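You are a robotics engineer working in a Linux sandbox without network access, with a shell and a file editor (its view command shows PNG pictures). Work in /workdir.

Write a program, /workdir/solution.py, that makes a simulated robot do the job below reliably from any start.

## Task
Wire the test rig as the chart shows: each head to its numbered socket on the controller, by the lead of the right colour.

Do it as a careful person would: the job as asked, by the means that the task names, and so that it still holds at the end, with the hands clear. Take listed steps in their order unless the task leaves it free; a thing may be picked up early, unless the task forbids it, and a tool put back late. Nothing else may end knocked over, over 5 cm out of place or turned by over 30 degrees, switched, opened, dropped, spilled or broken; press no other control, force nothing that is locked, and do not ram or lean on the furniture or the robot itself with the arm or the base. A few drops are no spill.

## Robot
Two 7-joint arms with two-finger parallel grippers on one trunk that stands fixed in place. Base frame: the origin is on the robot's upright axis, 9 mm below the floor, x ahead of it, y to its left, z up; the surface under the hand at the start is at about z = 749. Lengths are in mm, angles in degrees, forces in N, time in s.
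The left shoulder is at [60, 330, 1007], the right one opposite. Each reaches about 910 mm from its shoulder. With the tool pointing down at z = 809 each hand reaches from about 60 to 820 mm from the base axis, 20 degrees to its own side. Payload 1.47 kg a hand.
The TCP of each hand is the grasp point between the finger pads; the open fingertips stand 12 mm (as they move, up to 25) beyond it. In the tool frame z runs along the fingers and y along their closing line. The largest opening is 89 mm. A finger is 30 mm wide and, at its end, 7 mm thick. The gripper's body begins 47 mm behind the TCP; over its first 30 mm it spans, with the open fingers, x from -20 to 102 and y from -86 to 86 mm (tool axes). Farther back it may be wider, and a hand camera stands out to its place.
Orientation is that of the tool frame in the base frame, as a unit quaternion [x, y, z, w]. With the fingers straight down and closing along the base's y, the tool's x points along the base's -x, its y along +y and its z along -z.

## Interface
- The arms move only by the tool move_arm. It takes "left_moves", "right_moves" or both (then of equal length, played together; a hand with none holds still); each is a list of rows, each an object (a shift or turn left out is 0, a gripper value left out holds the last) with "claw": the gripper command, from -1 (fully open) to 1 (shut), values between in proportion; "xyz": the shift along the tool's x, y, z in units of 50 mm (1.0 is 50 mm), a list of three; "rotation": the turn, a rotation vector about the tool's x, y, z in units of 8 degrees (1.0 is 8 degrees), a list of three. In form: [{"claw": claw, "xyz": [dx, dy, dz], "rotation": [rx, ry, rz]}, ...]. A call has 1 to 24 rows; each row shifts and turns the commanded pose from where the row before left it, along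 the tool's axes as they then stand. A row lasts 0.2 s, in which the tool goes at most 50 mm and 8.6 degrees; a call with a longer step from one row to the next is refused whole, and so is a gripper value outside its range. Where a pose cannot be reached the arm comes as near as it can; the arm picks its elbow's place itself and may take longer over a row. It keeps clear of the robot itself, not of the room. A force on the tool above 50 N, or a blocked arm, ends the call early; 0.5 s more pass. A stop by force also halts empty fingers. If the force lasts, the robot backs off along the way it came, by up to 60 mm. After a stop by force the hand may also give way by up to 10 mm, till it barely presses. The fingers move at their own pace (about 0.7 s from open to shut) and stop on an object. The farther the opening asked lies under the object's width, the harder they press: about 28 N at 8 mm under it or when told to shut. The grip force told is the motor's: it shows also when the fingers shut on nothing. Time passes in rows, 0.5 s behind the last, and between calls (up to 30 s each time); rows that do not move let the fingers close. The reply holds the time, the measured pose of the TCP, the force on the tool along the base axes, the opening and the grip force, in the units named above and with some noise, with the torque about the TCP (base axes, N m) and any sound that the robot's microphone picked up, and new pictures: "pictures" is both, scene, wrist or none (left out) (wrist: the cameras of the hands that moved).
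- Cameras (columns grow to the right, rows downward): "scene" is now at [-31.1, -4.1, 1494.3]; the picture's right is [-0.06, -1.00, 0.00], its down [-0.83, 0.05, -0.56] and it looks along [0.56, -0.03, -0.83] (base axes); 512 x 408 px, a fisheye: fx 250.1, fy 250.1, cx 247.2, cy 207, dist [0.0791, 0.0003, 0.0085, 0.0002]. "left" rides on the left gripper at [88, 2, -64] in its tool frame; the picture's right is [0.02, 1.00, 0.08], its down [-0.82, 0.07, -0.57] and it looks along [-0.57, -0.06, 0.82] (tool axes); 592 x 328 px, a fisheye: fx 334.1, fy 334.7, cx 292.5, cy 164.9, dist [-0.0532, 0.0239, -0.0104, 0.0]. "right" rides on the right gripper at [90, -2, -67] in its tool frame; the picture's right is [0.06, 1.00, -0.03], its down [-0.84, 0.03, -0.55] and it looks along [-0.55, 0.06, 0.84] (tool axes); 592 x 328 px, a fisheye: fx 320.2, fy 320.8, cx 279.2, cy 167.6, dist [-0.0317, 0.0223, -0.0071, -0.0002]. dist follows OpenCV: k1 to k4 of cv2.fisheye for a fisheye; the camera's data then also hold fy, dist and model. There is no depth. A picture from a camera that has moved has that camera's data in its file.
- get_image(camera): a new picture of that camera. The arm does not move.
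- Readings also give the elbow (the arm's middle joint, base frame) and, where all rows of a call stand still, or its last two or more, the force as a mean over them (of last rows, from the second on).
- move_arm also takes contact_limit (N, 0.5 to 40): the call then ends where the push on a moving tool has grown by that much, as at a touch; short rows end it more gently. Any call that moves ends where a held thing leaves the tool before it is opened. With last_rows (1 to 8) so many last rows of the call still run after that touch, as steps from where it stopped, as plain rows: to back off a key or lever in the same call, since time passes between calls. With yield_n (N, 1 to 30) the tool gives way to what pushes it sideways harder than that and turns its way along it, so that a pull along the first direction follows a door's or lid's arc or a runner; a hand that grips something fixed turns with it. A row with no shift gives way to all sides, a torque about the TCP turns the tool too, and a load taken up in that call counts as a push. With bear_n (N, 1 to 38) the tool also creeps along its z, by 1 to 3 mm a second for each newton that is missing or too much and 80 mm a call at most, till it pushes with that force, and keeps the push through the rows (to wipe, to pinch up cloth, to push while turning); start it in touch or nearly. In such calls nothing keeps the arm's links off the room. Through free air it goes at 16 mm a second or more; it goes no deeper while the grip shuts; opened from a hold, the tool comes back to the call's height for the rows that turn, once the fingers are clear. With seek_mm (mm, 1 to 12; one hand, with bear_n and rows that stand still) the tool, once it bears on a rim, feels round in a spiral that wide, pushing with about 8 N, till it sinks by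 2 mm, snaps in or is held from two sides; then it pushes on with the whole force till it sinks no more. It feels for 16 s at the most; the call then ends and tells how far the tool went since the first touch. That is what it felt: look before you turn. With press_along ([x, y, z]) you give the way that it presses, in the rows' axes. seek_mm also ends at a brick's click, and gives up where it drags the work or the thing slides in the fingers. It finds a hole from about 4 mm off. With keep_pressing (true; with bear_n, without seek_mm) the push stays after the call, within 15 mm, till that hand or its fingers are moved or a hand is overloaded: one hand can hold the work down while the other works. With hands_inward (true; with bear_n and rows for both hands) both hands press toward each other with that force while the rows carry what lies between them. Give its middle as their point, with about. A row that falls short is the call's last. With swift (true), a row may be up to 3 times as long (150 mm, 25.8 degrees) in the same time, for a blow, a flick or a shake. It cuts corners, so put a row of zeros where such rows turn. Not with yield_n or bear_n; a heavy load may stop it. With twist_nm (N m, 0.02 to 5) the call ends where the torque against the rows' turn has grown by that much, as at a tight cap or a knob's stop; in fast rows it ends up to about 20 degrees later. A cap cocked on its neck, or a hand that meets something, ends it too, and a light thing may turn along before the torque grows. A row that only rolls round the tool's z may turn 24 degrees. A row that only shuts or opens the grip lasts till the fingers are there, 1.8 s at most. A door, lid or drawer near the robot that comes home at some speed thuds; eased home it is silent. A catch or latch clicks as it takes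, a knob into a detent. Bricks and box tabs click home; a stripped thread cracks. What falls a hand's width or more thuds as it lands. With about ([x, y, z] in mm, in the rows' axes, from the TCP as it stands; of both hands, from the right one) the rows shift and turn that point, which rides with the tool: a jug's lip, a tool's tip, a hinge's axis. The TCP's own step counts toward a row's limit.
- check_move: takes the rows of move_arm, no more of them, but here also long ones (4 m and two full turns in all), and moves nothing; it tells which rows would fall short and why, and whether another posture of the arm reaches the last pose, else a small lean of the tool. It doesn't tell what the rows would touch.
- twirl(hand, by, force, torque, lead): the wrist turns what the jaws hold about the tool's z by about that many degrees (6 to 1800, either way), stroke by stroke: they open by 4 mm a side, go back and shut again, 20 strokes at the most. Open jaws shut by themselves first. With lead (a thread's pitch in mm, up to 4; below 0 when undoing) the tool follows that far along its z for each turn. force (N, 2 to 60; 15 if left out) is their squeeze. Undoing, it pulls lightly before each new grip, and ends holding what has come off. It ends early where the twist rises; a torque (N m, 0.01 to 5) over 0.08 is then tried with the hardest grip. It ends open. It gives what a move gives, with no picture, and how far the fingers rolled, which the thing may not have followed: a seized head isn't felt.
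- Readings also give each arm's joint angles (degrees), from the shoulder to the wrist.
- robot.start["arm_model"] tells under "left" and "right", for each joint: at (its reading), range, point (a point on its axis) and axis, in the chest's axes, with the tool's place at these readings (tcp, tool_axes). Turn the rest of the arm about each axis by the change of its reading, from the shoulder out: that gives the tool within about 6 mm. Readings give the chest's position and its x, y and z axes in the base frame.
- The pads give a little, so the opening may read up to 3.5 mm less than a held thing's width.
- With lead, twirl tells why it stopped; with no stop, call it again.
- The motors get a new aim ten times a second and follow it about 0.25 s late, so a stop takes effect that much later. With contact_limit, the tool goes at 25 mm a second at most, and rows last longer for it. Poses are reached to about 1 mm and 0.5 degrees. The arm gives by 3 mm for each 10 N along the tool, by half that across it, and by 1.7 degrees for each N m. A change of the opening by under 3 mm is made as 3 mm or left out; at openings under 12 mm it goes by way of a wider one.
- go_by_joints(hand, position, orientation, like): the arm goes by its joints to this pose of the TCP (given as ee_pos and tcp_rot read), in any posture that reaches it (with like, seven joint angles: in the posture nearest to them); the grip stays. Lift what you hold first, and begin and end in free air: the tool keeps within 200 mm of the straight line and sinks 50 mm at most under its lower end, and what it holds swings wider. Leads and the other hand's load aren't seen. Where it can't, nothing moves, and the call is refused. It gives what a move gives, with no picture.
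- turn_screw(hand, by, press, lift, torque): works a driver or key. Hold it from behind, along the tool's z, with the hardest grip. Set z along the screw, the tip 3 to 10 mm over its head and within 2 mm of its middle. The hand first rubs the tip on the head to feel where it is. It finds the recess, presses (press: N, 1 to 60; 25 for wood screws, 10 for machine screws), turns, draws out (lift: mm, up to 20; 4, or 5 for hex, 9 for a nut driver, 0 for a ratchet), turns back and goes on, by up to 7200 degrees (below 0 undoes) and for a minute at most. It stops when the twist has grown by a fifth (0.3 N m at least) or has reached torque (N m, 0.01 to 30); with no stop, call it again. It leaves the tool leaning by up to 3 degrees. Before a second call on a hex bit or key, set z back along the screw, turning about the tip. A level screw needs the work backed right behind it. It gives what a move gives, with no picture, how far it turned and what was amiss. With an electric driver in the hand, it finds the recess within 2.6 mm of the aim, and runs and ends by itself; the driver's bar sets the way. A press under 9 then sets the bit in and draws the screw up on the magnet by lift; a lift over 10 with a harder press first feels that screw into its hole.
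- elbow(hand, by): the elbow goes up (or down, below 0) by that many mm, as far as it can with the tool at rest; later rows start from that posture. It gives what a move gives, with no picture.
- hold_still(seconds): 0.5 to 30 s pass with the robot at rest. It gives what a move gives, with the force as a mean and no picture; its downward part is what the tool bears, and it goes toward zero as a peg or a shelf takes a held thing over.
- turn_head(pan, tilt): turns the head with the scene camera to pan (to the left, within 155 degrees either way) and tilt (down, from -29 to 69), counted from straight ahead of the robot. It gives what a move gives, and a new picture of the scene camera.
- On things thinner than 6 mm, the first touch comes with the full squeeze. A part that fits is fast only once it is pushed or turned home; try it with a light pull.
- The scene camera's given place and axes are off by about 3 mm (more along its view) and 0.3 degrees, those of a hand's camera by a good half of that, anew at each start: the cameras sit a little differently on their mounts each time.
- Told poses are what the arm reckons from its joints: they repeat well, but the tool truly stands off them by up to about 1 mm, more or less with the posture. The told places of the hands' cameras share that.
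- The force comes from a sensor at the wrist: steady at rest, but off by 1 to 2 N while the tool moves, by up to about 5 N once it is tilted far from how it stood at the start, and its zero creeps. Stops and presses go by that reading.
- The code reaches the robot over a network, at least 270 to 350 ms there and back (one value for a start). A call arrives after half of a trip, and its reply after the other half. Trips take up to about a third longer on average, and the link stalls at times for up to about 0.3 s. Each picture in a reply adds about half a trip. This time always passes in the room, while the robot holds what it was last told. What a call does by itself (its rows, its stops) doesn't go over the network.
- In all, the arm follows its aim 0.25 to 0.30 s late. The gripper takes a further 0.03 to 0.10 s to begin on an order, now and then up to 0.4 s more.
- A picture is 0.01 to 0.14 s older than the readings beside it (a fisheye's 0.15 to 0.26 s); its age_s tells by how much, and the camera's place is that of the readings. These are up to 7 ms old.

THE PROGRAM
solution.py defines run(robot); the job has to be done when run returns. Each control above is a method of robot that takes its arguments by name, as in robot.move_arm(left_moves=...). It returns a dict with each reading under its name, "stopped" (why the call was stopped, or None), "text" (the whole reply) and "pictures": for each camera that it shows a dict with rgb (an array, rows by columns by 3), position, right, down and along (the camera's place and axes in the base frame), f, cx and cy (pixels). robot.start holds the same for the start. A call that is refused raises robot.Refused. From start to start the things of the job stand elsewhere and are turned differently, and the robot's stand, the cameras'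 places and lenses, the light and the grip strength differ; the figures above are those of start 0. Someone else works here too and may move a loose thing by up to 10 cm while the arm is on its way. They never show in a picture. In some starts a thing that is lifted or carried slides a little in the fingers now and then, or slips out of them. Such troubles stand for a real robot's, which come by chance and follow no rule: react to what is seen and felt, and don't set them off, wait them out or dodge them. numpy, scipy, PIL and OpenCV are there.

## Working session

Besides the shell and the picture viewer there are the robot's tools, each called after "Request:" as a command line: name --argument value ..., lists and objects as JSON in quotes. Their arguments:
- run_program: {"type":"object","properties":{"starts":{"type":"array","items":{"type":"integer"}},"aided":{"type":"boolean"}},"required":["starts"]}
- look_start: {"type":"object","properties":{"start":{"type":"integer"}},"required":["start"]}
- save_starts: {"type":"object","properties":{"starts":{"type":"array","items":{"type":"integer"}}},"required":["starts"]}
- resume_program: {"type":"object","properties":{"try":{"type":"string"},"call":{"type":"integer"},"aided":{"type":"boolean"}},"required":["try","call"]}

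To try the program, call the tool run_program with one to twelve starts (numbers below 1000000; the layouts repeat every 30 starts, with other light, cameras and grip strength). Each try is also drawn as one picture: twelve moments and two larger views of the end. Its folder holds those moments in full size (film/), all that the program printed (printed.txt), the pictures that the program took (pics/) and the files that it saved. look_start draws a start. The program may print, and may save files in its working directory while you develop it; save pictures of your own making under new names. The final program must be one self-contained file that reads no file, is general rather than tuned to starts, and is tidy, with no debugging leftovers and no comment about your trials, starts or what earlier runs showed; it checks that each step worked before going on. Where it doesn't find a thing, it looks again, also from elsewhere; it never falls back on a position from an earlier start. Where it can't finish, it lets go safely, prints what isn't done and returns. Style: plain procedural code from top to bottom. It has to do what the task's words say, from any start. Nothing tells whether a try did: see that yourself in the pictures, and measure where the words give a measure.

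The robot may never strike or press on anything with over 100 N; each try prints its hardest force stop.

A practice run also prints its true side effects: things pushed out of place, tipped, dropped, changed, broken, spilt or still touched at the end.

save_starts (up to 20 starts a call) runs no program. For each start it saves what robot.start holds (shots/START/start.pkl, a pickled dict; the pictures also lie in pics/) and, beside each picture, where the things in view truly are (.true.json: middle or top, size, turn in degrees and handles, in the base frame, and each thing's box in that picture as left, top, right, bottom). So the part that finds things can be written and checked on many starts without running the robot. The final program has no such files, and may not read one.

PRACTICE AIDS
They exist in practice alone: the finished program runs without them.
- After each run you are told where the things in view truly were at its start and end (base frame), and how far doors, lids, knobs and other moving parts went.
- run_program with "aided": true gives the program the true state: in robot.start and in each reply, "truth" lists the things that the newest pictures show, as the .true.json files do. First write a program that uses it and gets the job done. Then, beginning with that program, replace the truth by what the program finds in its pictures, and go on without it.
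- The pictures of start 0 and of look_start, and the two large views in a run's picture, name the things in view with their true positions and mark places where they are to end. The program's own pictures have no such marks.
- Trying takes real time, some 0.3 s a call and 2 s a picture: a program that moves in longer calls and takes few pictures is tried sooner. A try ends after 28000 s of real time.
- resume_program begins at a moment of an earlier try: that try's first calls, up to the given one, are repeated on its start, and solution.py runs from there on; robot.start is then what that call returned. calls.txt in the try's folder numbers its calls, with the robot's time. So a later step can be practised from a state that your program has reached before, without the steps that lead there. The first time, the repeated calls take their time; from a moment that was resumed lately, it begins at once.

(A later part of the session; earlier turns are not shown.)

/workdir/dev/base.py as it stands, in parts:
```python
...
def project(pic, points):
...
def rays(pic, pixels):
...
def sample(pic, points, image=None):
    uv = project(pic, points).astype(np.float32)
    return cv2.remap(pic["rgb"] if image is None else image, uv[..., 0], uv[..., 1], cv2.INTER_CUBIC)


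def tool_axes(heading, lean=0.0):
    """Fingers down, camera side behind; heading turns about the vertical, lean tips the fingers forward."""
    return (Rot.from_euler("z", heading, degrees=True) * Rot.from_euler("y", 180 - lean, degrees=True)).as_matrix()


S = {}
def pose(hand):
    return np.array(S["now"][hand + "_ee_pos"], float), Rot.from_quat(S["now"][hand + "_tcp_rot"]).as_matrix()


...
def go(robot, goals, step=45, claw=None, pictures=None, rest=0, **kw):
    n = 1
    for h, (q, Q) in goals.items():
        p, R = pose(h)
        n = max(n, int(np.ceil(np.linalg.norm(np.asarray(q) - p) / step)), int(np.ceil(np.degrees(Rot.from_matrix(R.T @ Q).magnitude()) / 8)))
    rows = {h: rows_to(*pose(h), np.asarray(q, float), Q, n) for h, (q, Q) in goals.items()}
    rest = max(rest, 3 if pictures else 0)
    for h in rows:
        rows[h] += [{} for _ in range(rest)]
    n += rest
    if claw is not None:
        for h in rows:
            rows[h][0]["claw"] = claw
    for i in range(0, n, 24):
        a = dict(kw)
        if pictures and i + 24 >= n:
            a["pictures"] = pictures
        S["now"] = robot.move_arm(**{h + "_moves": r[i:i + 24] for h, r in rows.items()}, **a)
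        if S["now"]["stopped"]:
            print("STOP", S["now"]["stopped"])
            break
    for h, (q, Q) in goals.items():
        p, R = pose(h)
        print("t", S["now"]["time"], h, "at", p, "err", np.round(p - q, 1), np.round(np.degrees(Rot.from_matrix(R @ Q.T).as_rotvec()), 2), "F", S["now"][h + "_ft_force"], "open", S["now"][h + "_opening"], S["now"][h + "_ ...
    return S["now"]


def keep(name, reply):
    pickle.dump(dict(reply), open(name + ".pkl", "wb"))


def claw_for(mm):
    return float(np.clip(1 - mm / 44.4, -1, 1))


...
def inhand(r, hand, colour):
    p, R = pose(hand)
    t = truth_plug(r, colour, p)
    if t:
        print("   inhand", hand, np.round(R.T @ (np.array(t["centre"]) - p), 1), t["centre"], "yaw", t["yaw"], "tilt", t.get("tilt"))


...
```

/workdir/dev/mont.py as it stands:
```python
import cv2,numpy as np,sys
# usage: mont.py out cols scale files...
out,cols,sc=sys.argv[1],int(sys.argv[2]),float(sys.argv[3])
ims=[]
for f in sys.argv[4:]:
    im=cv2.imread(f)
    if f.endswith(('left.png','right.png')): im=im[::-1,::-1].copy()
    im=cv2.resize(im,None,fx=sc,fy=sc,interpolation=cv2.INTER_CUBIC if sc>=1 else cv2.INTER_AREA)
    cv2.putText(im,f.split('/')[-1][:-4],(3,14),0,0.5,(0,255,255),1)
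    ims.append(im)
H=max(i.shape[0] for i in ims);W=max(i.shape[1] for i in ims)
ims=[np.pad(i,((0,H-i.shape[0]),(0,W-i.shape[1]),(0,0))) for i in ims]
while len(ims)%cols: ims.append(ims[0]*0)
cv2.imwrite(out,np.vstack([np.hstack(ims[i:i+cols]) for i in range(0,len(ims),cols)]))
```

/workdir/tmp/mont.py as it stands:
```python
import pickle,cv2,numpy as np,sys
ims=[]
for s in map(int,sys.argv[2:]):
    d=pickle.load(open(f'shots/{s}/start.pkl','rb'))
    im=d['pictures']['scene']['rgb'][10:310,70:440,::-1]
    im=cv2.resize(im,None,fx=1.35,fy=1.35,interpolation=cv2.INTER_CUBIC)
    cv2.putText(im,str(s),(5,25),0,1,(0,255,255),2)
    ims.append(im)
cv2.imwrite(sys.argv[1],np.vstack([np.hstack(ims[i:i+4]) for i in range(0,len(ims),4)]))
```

View /workdir/tmp/a.png

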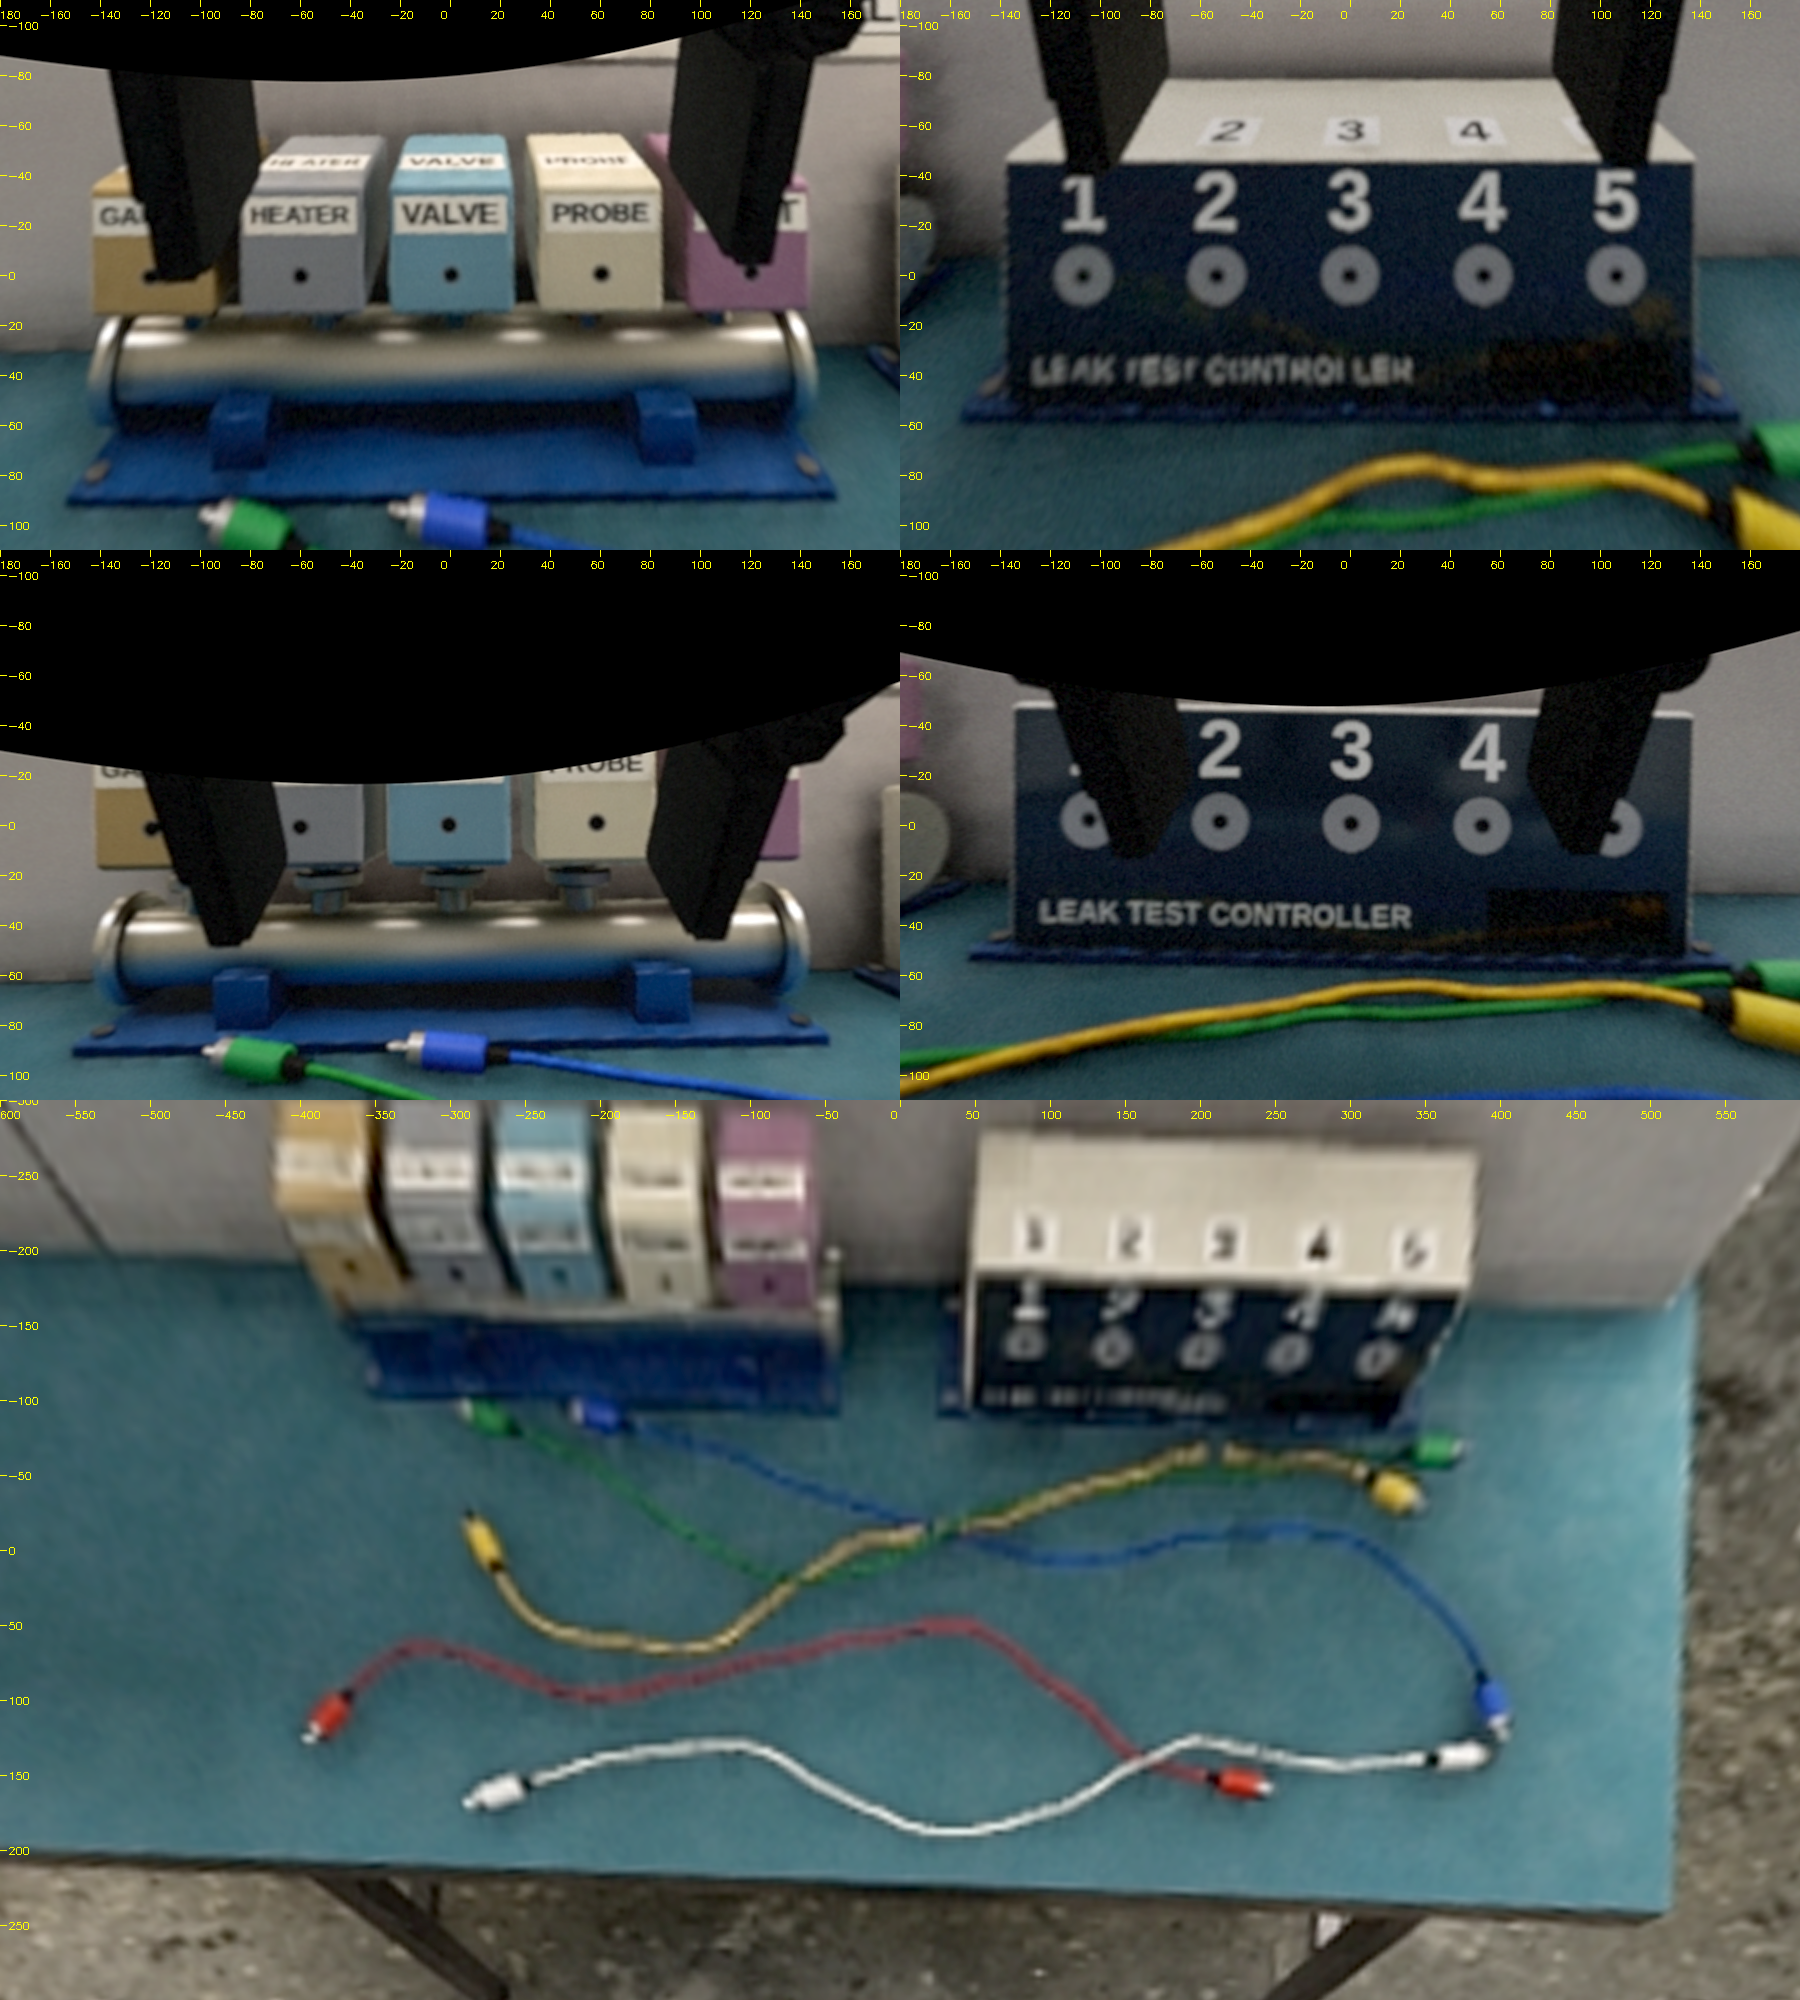

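```bash
cd /workdir; P=runs/005_start0/pics; python3 dev/mont.py tmp/a.png 2 1.2 $P/001_left.png $P/001_right.png $P/013_left.png $P/014_right.png $P/017_left.png $P/017_right.png
```

```text
(no output)
```

View /workdir/tmp/a.png

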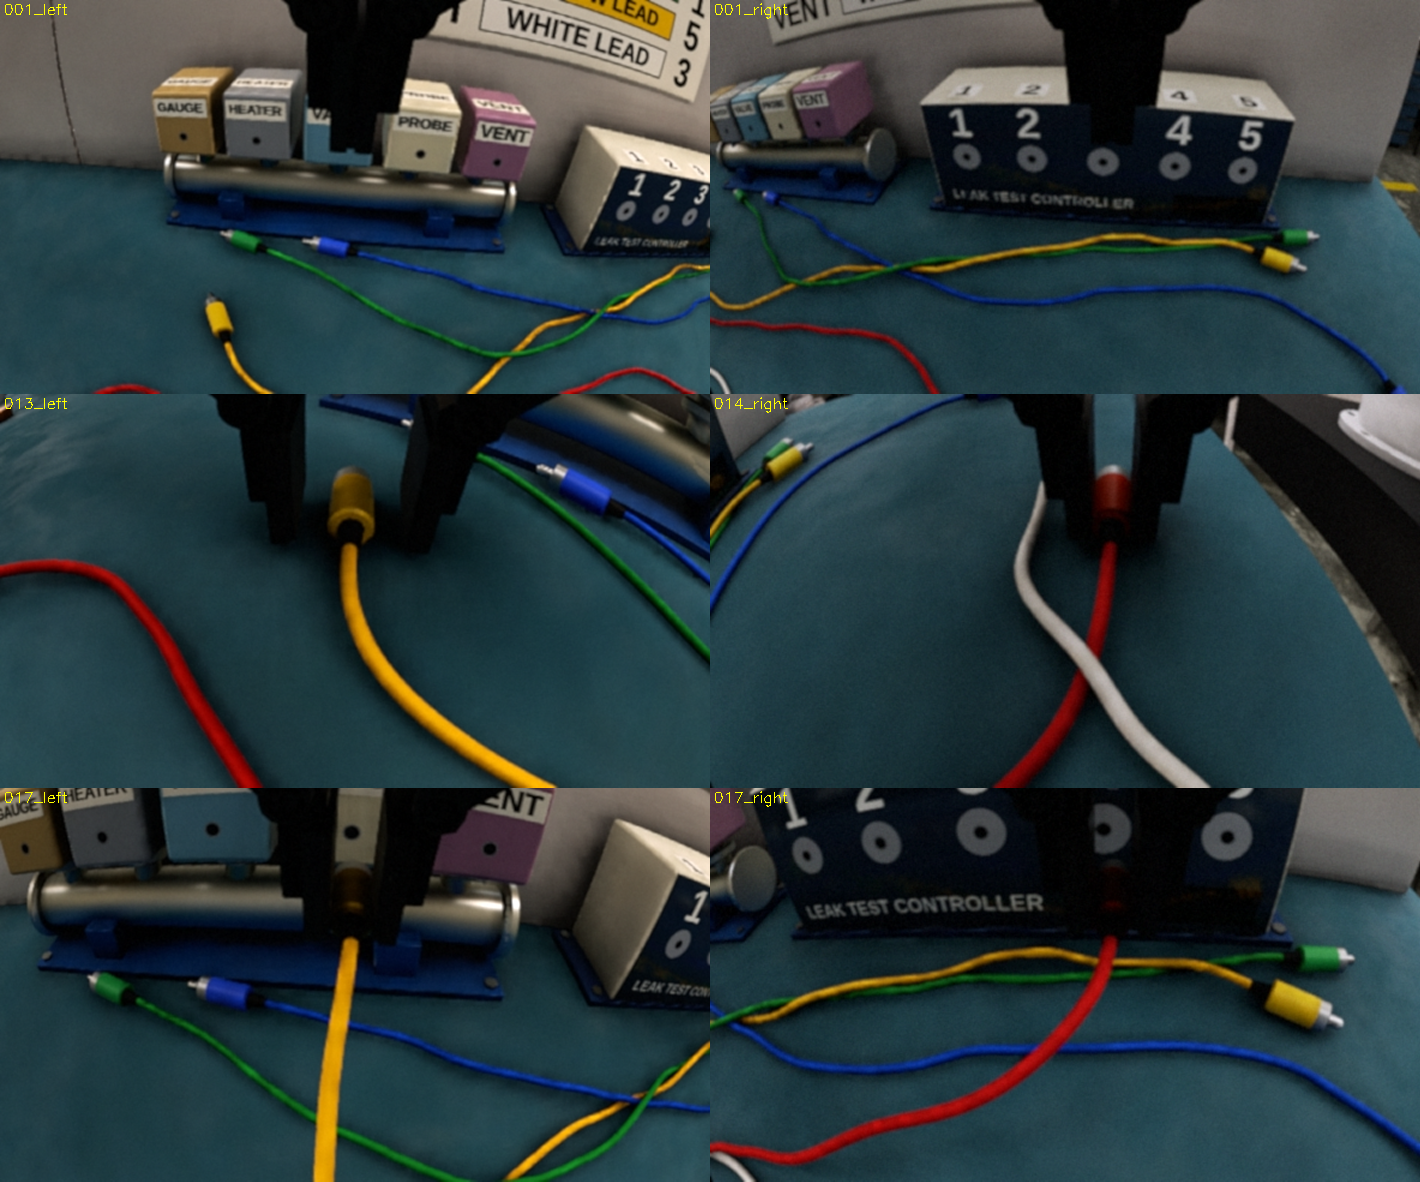

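```bash
cd /workdir; cat > tmp/t.py <<'E'
import sys; sys.path.insert(0,'dev')
from base import *
np.set_printoptions(precision=1,suppress=True,linewidth=200)
L=lambda n,c: pickle.load(open(f'runs/005_start0/s{n}.pkl','rb'))['pictures'][c]
def tri(obs):
    A=np.zeros((3,3));b=np.zeros(3)
    for p,uv in obs:
        r=rays(p,np.array(uv,float));M=np.eye(3)-np.outer(r,r);A+=M;b+=M@p['position']
    X=np.linalg.solve(A,b)
    return X,np.array([np.linalg.norm(project(p,X)-uv).round(1) for p,uv in obs])
def hole(p,X):
    s=4;a=np.arange(-18*s,18*s+1)/s
    P=X+a[None,:,None]*np.array([-.04,-1,0])+a[:,None,None]*np.array([0,0,-1.])
    g=np.log(sample(p,P).astype(np.float32).mean(2)+8)
    b=np.arange(-7*s,7*s+1)/s; T=np.clip((np.hypot(*np.meshgrid(b,b))-2.6)/1.5,-.5,.5).astype(np.float32)
    m=cv2.matchTemplate(g,T,cv2.TM_CCOEFF_NORMED); i,j=np.unravel_index(m.argmax(),m.shape)
    return (p,project(p,P[i+7*s,j+7*s])) if m.max()>.85 else None
for c,X0,pitch in [('left',[587.7,194.7,843.5],60),('right',[575,-188.1,811.6],54)]:
    for k in range(5):
        X=np.array(X0)+(k-2)*pitch*np.array([-.04,-1,0])
        for it in range(2):
            o=[h for h in (hole(L(n,c),X) for n in (1,2,3,8)) if h]
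            X,e=tri(o)
        print(X,e)
E
python3 tmp/t.py; cat runs/005_start0/calls.txt | tail -3
```

```text
[593.4 314.1 842.7] [0.3 0.2 0.2]
[590.8 253.5 843.1] [0.4 0.2 0.4]
[589.7 193.8 843.1] [0.5 0.5 0.6]
[587.4 133.3 843.4] [0.5 0.3 0.4 0.6]
[585.8  72.7 843.5] [0.3 0.2 0.9]
[574.7 -81.2 810.2] [0.5 0.1 0.2 0.4]
[ 572.7 -134.6  810.1] [0.5 0.1 0.3 0.4]
[ 570.8 -188.2  810. ] [0.2 0.1 0.3 0. ]
[ 568.4 -241.5  810.1] [0.5 0.  0.6]
[ 566.4 -295.1  810. ] [0.3 0.  0.4]
11 25.4 s move_arm
12 27.9 s move_arm
13 32.4 s move_arm
```

```bash
cd /workdir; cat > dev/exp3.py <<'E'


def run(robot):
    S["now"] = robot.start
    col = {"left": "yellow", "right": "red"}
    sock = {"left": np.array([587.4, 133.3, 843.4]), "right": np.array([568.4, -241.5, 810.1])}
    held = {"left": np.array([-3, 0, 23.4]), "right": np.array([-3, 0.3, 24.])}
    R = tool_axes(-2, 12)
    d = np.array([np.cos(np.radians(-2)), np.sin(np.radians(-2)), 0])
    def goal(h, depth):
        return sock[h] + (depth - 24) * d - R @ held[h], R
    r = go(robot, {h: goal(h, -6) for h in col}, step=15, pictures="wrist"); keep("s1", r)
    for h in col: inhand(r, h, col[h])
    for h in col:
        for depth in (-2, 0, 2, 4, 6, 8, 10, 12, 14, 16, 18):
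            r = go(robot, {h: goal(h, depth)}, rest=2)
            print(depth, [l for l in r["text"].split("\n") if "sound" in l or "click" in l or "heard" in l], r[h + "_moment"])
            if np.linalg.norm(r[h + "_ft_force"]) > 25:
                break
    r = go(robot, {h: pose(h) for h in col}, step=15, pictures="both"); keep("s2", r)
    for h in col: inhand(r, h, col[h])
    r = go(robot, {h: pose(h) for h in col}, claw=claw_for(30), pictures="wrist"); keep("s3", r)
    for h in col: inhand(r, h, col[h])
    r = go(robot, {h: (pose(h)[0] + [-15, 0, 50], R) for h in col}, pictures="wrist"); keep("s4", r)
    for h in col: inhand(r, h, col[h])
E
cat dev/base.py dev/exp3.py > solution.py; sed -i 's/, "J", S\["now"\]\[h + "_joint angles"\]//' solution.py
```

```text
(no output)
```

Request:
resume_program --try "005_start0" --call 13 --aided true

```text
start 0: the program ran to its end; ended at 67 s after 21 calls; force stops 0; side effects: none; picture: runs/006_start0/film.png
truly, at the start (base frame, mm): blue lead middle [502.0, -119.0, 752.0]; blue plug middle [575.0, 196.0, 756.0], turned 166.0 degrees; blue plug middle [387.0, -391.0, 756.0], turned -70.0 degrees; red lead middle [408.0, 73.0, 752.0]; red plug middle [379.0, 374.0, 756.0], turned -132.0 degrees; red plug middle [335.0, -227.0, 756.0], turned 169.0 degrees; green lead middle [520.0, -33.0, 753.0]; green plug middle [574.0, 269.0, 756.0], turned 159.0 degrees; green plug middle [552.0, -353.0, 756.0], turned 0.0 degrees; yellow lead middle [494.0, -15.0, 753.0]; yellow plug middle [493.0, 271.0, 756.0], turned -62.0 degrees; yellow plug middle [526.0, -327.0, 756.0], turned -33.0 degrees; white lead middle [342.0, -52.0, 753.0]; white plug middle [330.0, 262.0, 756.0], turned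 -161.0 degrees; white plug middle [354.0, -370.0, 756.0], turned 3.0 degrees
truly, at the end (base frame, mm): blue lead middle [502.0, -119.0, 753.0]; blue plug middle [575.0, 196.0, 756.0], turned 166.0 degrees; blue plug middle [387.0, -391.0, 756.0], turned -70.0 degrees; red lead middle [433.0, 28.0, 765.0]; red plug middle [381.0, 351.0, 756.0], turned 15.0 degrees; red plug middle [556.0, -239.0, 810.0], turned -84.0 degrees; green lead middle [520.0, -33.0, 754.0]; green plug middle [574.0, 269.0, 756.0], turned 159.0 degrees; green plug middle [552.0, -353.0, 756.0], turned 0.0 degrees; yellow lead middle [505.0, -29.0, 769.0]; yellow plug middle [571.0, 135.0, 843.0], turned -92.0 degrees; yellow plug middle [520.0, -325.0, 756.0], turned 153.0 degrees; white lead middle [389.0, -53.0, 753.0]; white plug middle [330.0, 262.0, 756.0], turned -160.0 degrees; white plug middle [353.0, -370.0, 756.0], turned 0.0 degrees
[] [0.21, 0.29, 0.12]
t 46.6 right at [ 534.  -241.3  832.7] err [-0.5 -0.7 -0.3] [-0.24 -0.06 -0.1 ] F [0.2, 0.2, -0.4] open 13.5 27.4
-2 [] [0.01, 0.03, -0.02]
t 48.0 right at [ 536.5 -240.4  833.2] err [0.  0.3 0.2] [ 0.46  0.4  -0.14] F [0.0, 0.1, 0.2] open 13.5 27.4
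0 [] [0.02, 0.01, -0.03]
t 49.5 right at [ 538.5 -240.5  833.3] err [0.  0.3 0.3] [-0.24 -0.06 -0.1 ] F [0.4, 0.6, 0.1] open 13.5 27.7
2 [] [-0.04, 0.08, -0.03]
t 50.9 right at [ 539.3 -240.5  832.3] err [-1.2  0.3 -0.7] [ 0.39 -0.07  0.43] F [-2.7, 0.9, 0.5] open 13.5 27.3
4 [] [0.05, 0.1, 0.01]
t 52.3 right at [ 540.3 -239.5  831.9] err [-2.2  1.4 -1.1] [-0.04  0.64  0.27] F [-7.8, 2.8, 1.5] open 13.5 27.5
6 [] [0.04, 0.22, 0.03]
t 53.8 right at [ 540.7 -239.2  831.4] err [-3.8  1.8 -1.6] [-0.17  0.18  0.37] F [-14.2, 4.1, 2.3] open 13.2 27.8
8 [] [0.12, 0.39, 0.08]
t 55.2 right at [ 544.5 -238.7  831.6] err [-2.   2.3 -1.4] [-0.04  0.75  0.27] F [-15.2, 7.4, 0.2] open 13.5 28.1
10 [] [0.16, 0.44, 0.17]
t 56.7 right at [ 544.8 -238.9  831.5] err [-3.7  2.2 -1.5] [0.07 0.52 0.28] F [-21.2, 10.0, 0.9] open 13.5 27.7
12 [] [0.24, 0.5, 0.24]
t 58.1 right at [ 550.9 -239.5  833.5] err [0.4 1.7 0.5] [ 0.34 -0.07 -0.15] F [-20.8, 12.9, 0.5] open 13.5 28.1
14 ['heard: snap'] [0.26, 0.52, 0.08]
t 59.5 right at [ 551.  -239.5  833.6] err [-1.5  1.7  0.6] [ 0.44  0.05 -0.03] F [-24.0, 14.5, 1.5] open 13.5 27.8
16 [] [0.29, 0.51, 0.07]
t 61.2 left at [562.9 135.1 864.7] err [0. 0. 0.] [0. 0. 0.] F [-22.0, 8.9, 4.1] open 13.5 28.1
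t 61.2 right at [ 551.  -239.6  833.6] err [ 0.  -0.1  0. ] [ 0.1  -0.    0.13] F [-24.0, 14.4, 1.5] open 13.5 28.1
   inhand left [-3.6  0.  22.9] [571.0, 135.0, 843.0] yaw -92.0 tilt 90
   inhand right [ 0.   0.5 24.1] [556.0, -239.0, 810.0] yaw -85.0 tilt 89
t 64.5 left at [563.1 135.3 864.8] err [0.2 0.2 0.1] [0. 0. 0.] F [0.1, -0.1, -0.1] open 30.3 0.1
t 64.5 right at [ 550.9 -247.7  833.1] err [-0.1 -8.1 -0.5] [-0.99  0.02 -0.45] F [-27.3, 3.3, 4.6] open 30.0 1.1
   inhand left [-3.4 -0.2 22.9] [571.0, 135.0, 843.0] yaw -92.0 tilt 90
   inhand right [ 0.3  9.1 24.5] [556.0, -239.0, 809.0] yaw -88.0 tilt 90
t 66.7 left at [556.3 131.  919. ] err [ 8.2 -4.3  4.2] [-0.73 -1.54 -0.03] F [0.5, -0.3, -0.3] open 30.3 0.1
t 66.7 right at [ 549.  -251.1  887.5] err [13.1 -3.4  4.4] [-0.06 -2.25 -1.11] F [0.2, 0.0, 0.2] open 29.7 0.2
   inhand left [ 3.7  5.4 77.2] [571.0, 135.0, 843.0] yaw -92.0 tilt 90
   inhand right [12.9 12.4 76.7] [556.0, -239.0, 810.0] yaw -84.0 tilt 89
```

```bash
cd /workdir; D=$(ls -d runs/* | tail -1); echo $D; cut -c1-200 $D/printed.txt; python3 dev/mont.py tmp/a.png 2 1.0 $(ls $D/pics/*t.png | tail -8)
```

```text
runs/006_start0
t 34.7 left at [549.6 134.5 865.2] err [-0.  -0.1 -0.5] [-0.04 -0.17  0.15] F [0.6, -0.4, -0.1] open 13.2 27.9
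t 34.7 right at [ 530.5 -240.2  833.1] err [0.  0.3 0.1] [-0.06 -0.06  0.38] F [-0.1, 0.8, -0.2] open 13.5 27.7
   inhand left [-3.5 -0.2 23.5] [558.0, 134.0, 843.0] yaw -92.0 tilt 90
   inhand right [-3.5  0.5 24.4] [539.0, -240.0, 810.0] yaw -93.0 tilt 90
t 36.5 left at [553.9 134.5 865.6] err [ 0.3  0.  -0.1] [-0.01  0.05 -0.08] F [0.8, -0.4, -0.3] open 13.2 28.4
-2 [] [0.03, 0.04, 0.0]
t 37.9 left at [554.8 134.5 865.2] err [-0.8  0.1 -0.5] [ 0.11  0.41 -0.06] F [-2.3, -0.3, 0.1] open 13.2 28.3
0 [] [0.08, 0.11, 0.01]
t 39.4 left at [555.7 134.9 865.2] err [-1.9  0.6 -0.5] [ 0.22  0.4  -0.05] F [-6.4, 1.2, 0.8] open 13.2 27.6
2 [] [0.1, 0.2, 0.04]
t 40.8 left at [557.4 135.4 865.1] err [-2.2  1.1 -0.6] [-0.03  0.18  0.15] F [-10.7, 2.7, 1.3] open 13.2 27.7
4 [] [0.14, 0.23, 0.1]
t 42.2 left at [560.1 135.3 865. ] err [-1.5  1.1 -0.7] [0.07 0.52 0.28] F [-13.5, 4.2, 1.7] open 13.2 28.3
6 [] [0.12, 0.32, 0.11]
t 43.7 left at [562.6 135.2 864.7] err [-1.   1.1 -1. ] [ 0.21 -0.06 -0.05] F [-16.4, 6.1, 2.6] open 13.2 28.1
8 ['heard: snap'] [0.14, 0.26, 0.12]
t 45.1 left at [562.8 135.1 864.8] err [-2.8  1.  -0.9] [ 0.45  0.29 -0.03] F [-24.1, 9.6, 5.2] open 13.2 28.2
10 [] [0.21, 0.29, 0.12]
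t 46.6 right at [ 534.  -241.3  832.7] err [-0.5 -0.7 -0.3] [-0.24 -0.06 -0.1 ] F [0.2, 0.2, -0.4] open 13.5 27.4
-2 [] [0.01, 0.03, -0.02]
t 48.0 right at [ 536.5 -240.4  833.2] err [0.  0.3 0.2] [ 0.46  0.4  -0.14] F [0.0, 0.1, 0.2] open 13.5 27.4
0 [] [0.02, 0.01, -0.03]
t 49.5 right at [ 538.5 -240.5  833.3] err [0.  0.3 0.3] [-0.24 -0.06 -0.1 ] F [0.4, 0.6, 0.1] open 13.5 27.7
2 [] [-0.04, 0.08, -0.03]
t 50.9 right at [ 539.3 -240.5  832.3] err [-1.2  0.3 -0.7] [ 0.39 -0.07  0.43] F [-2.7, 0.9, 0.5] open 13.5 27.3
4 [] [0.05, 0.1, 0.01]
t 52.3 right at [ 540.3 -239.5  831.9] err [-2.2  1.4 -1.1] [-0.04  0.64  0.27] F [-7.8, 2.8, 1.5] open 13.5 27.5
6 [] [0.04, 0.22, 0.03]
t 53.8 right at [ 540.7 -239.2  831.4] err [-3.8  1.8 -1.6] [-0.17  0.18  0.37] F [-14.2, 4.1, 2.3] open 13.2 27.8
8 [] [0.12, 0.39, 0.08]
t 55.2 right at [ 544.5 -238.7  831.6] err [-2.   2.3 -1.4] [-0.04  0.75  0.27] F [-15.2, 7.4, 0.2] open 13.5 28.1
10 [] [0.16, 0.44, 0.17]
t 56.7 right at [ 544.8 -238.9  831.5] err [-3.7  2.2 -1.5] [0.07 0.52 0.28] F [-21.2, 10.0, 0.9] open 13.5 27.7
12 [] [0.24, 0.5, 0.24]
t 58.1 right at [ 550.9 -239.5  833.5] err [0.4 1.7 0.5] [ 0.34 -0.07 -0.15] F [-20.8, 12.9, 0.5] open 13.5 28.1
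14 ['heard: snap'] [0.26, 0.52, 0.08]
t 59.5 right at [ 551.  -239.5  833.6] err [-1.5  1.7  0.6] [ 0.44  0.05 -0.03] F [-24.0, 14.5, 1.5] open 13.5 27.8
16 [] [0.29, 0.51, 0.07]
t 61.2 left at [562.9 135.1 864.7] err [0. 0. 0.] [0. 0. 0.] F [-22.0, 8.9, 4.1] open 13.5 28.1
t 61.2 right at [ 551.  -239.6  833.6] err [ 0.  -0.1  0. ] [ 0.1  -0.    0.13] F [-24.0, 14.4, 1.5] open 13.5 28.1
   inhand left [-3.6  0.  22.9] [571.0, 135.0, 843.0] yaw -92.0 tilt 90
   inhand right [ 0.   0.5 24.1] [556.0, -239.0, 810.0] yaw -85.0 tilt 89
t 64.5 left at [563.1 135.3 864.8] err [0.2 0.2 0.1] [0. 0. 0.] F [0.1, -0.1, -0.1] open 30.3 0.1
t 64.5 right at [ 550.9 -247.7  833.1] err [-0.1 -8.1 -0.5] [-0.99  0.02 -0.45] F [-27.3, 3.3, 4.6] open 30.0 1.1
   inhand left [-3.4 -0.2 22.9] [571.0, 135.0, 843.0] yaw -92.0 tilt 90
   inhand right [ 0.3  9.1 24.5] [556.0, -239.0, 809.0] yaw -88.0 tilt 90
t 66.7 left at [556.3 131.  919. ] err [ 8.2 -4.3  4.2] [-0.73 -1.54 -0.03] F [0.5, -0.3, -0.3] open 30.3 0.1
t 66.7 right at [ 549.  -251.1  887.5] err [13.1 -3.4  4.4] [-0.06 -2.25 -1.11] F [0.2, 0.0, 0.2] open 29.7 0.2
   inhand left [ 3.7  5.4 77.2] [571.0, 135.0, 843.0] yaw -92.0 tilt 90
   inhand right [12.9 12.4 76.7] [556.0, -239.0, 810.0] yaw -84.0 tilt 89
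```

View /workdir/tmp/a.png

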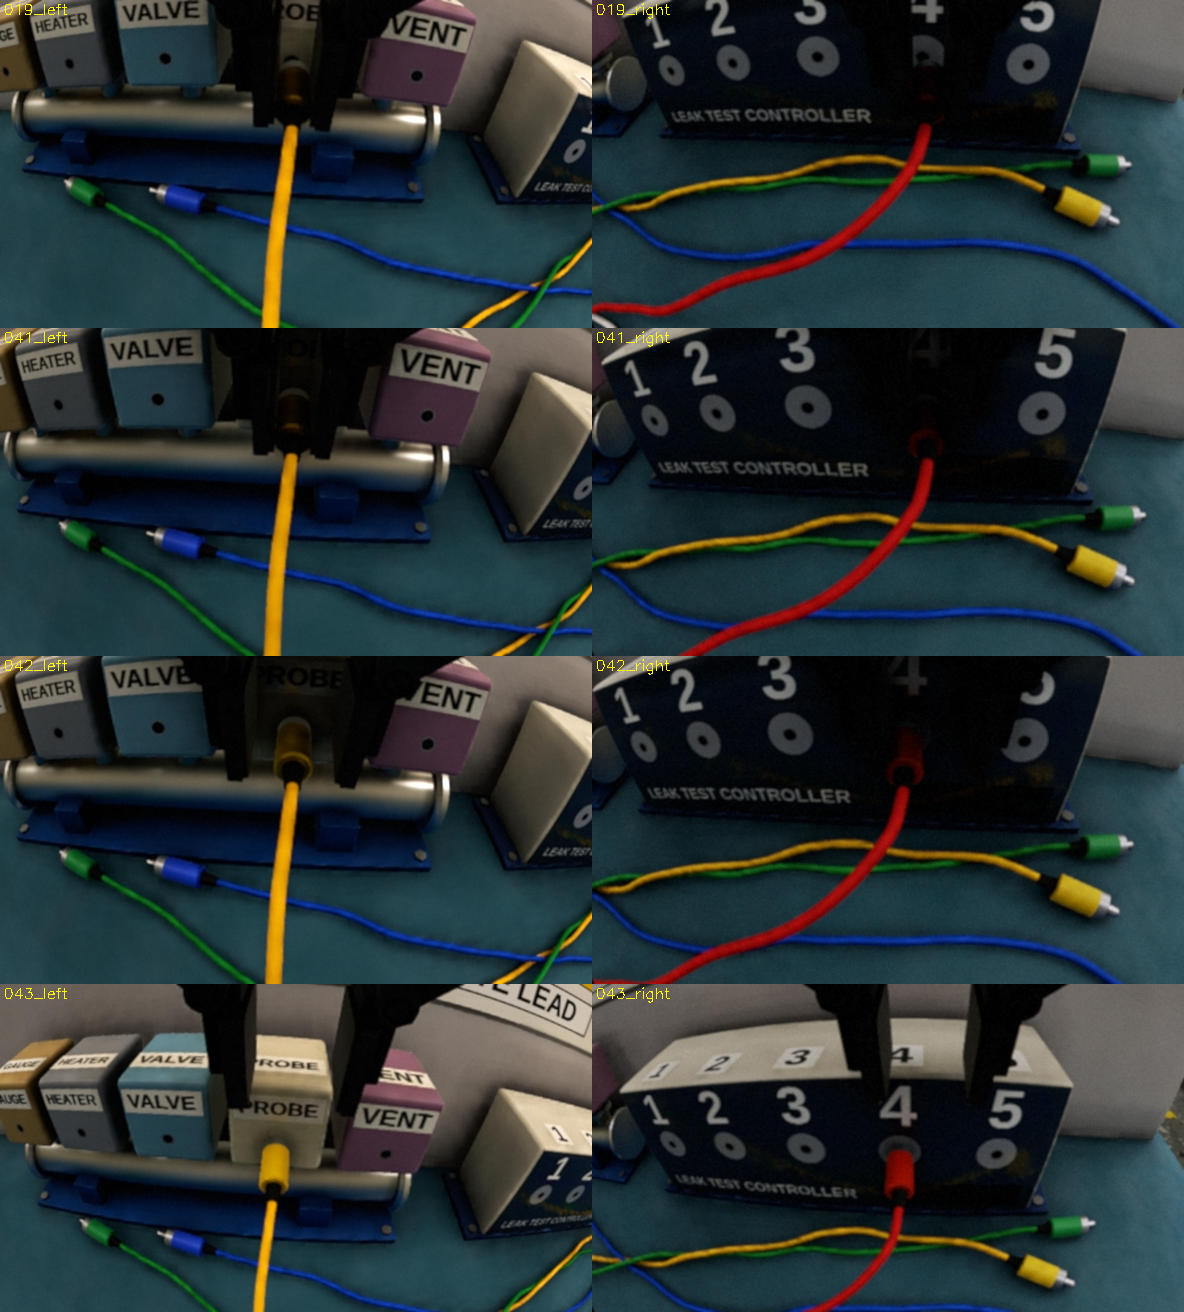

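```bash
cd /workdir; cat > dev/exp4.py <<'E'


def run(robot):
    S["now"] = robot.start
    keep("s0", robot.start)
    r = go(robot, {"left": ([340, 400, 1030], tool_axes(0, -12)), "right": ([340, -330, 1030], tool_axes(0, -12))}, pictures="wrist"); keep("s1", r)
    r = robot.turn_head(pan=3, tilt=45); keep("s2", r)
    r = go(robot, {"left": ([400, 260, 1000], tool_axes(0, 22)), "right": ([400, -130, 980], tool_axes(0, 22))}, claw=claw_for(14), pictures="wrist"); keep("s3", r)
    if abs(robot.start["left_ee_pos"][0] - 378.7) < 0.2:
        r = go(robot, {"left": ([400, 150, 1120], tool_axes(-45, 35)), "right": ([480, -90, 980], tool_axes(-45, 0))}, claw=claw_for(26), pictures="wrist"); keep("g1", r)
        r = go(robot, {"left": ([400, 150, 1120], tool_axes(-45, 35)), "right": ([480, -90, 980], tool_axes(-148, 0))}, pictures="wrist"); keep("g2", r)
        r = go(robot, {"left": ([400, 150, 1120], tool_axes(-45, 35)), "right": ([480, -90, 980], tool_axes(-238, 0))}, pictures="wrist"); keep("g3", r)
E
cat dev/base.py dev/exp4.py > solution.py; sed -i 's/^        print("t", S/        0 and print("t", S/' solution.py
```

```text
(no output)
```

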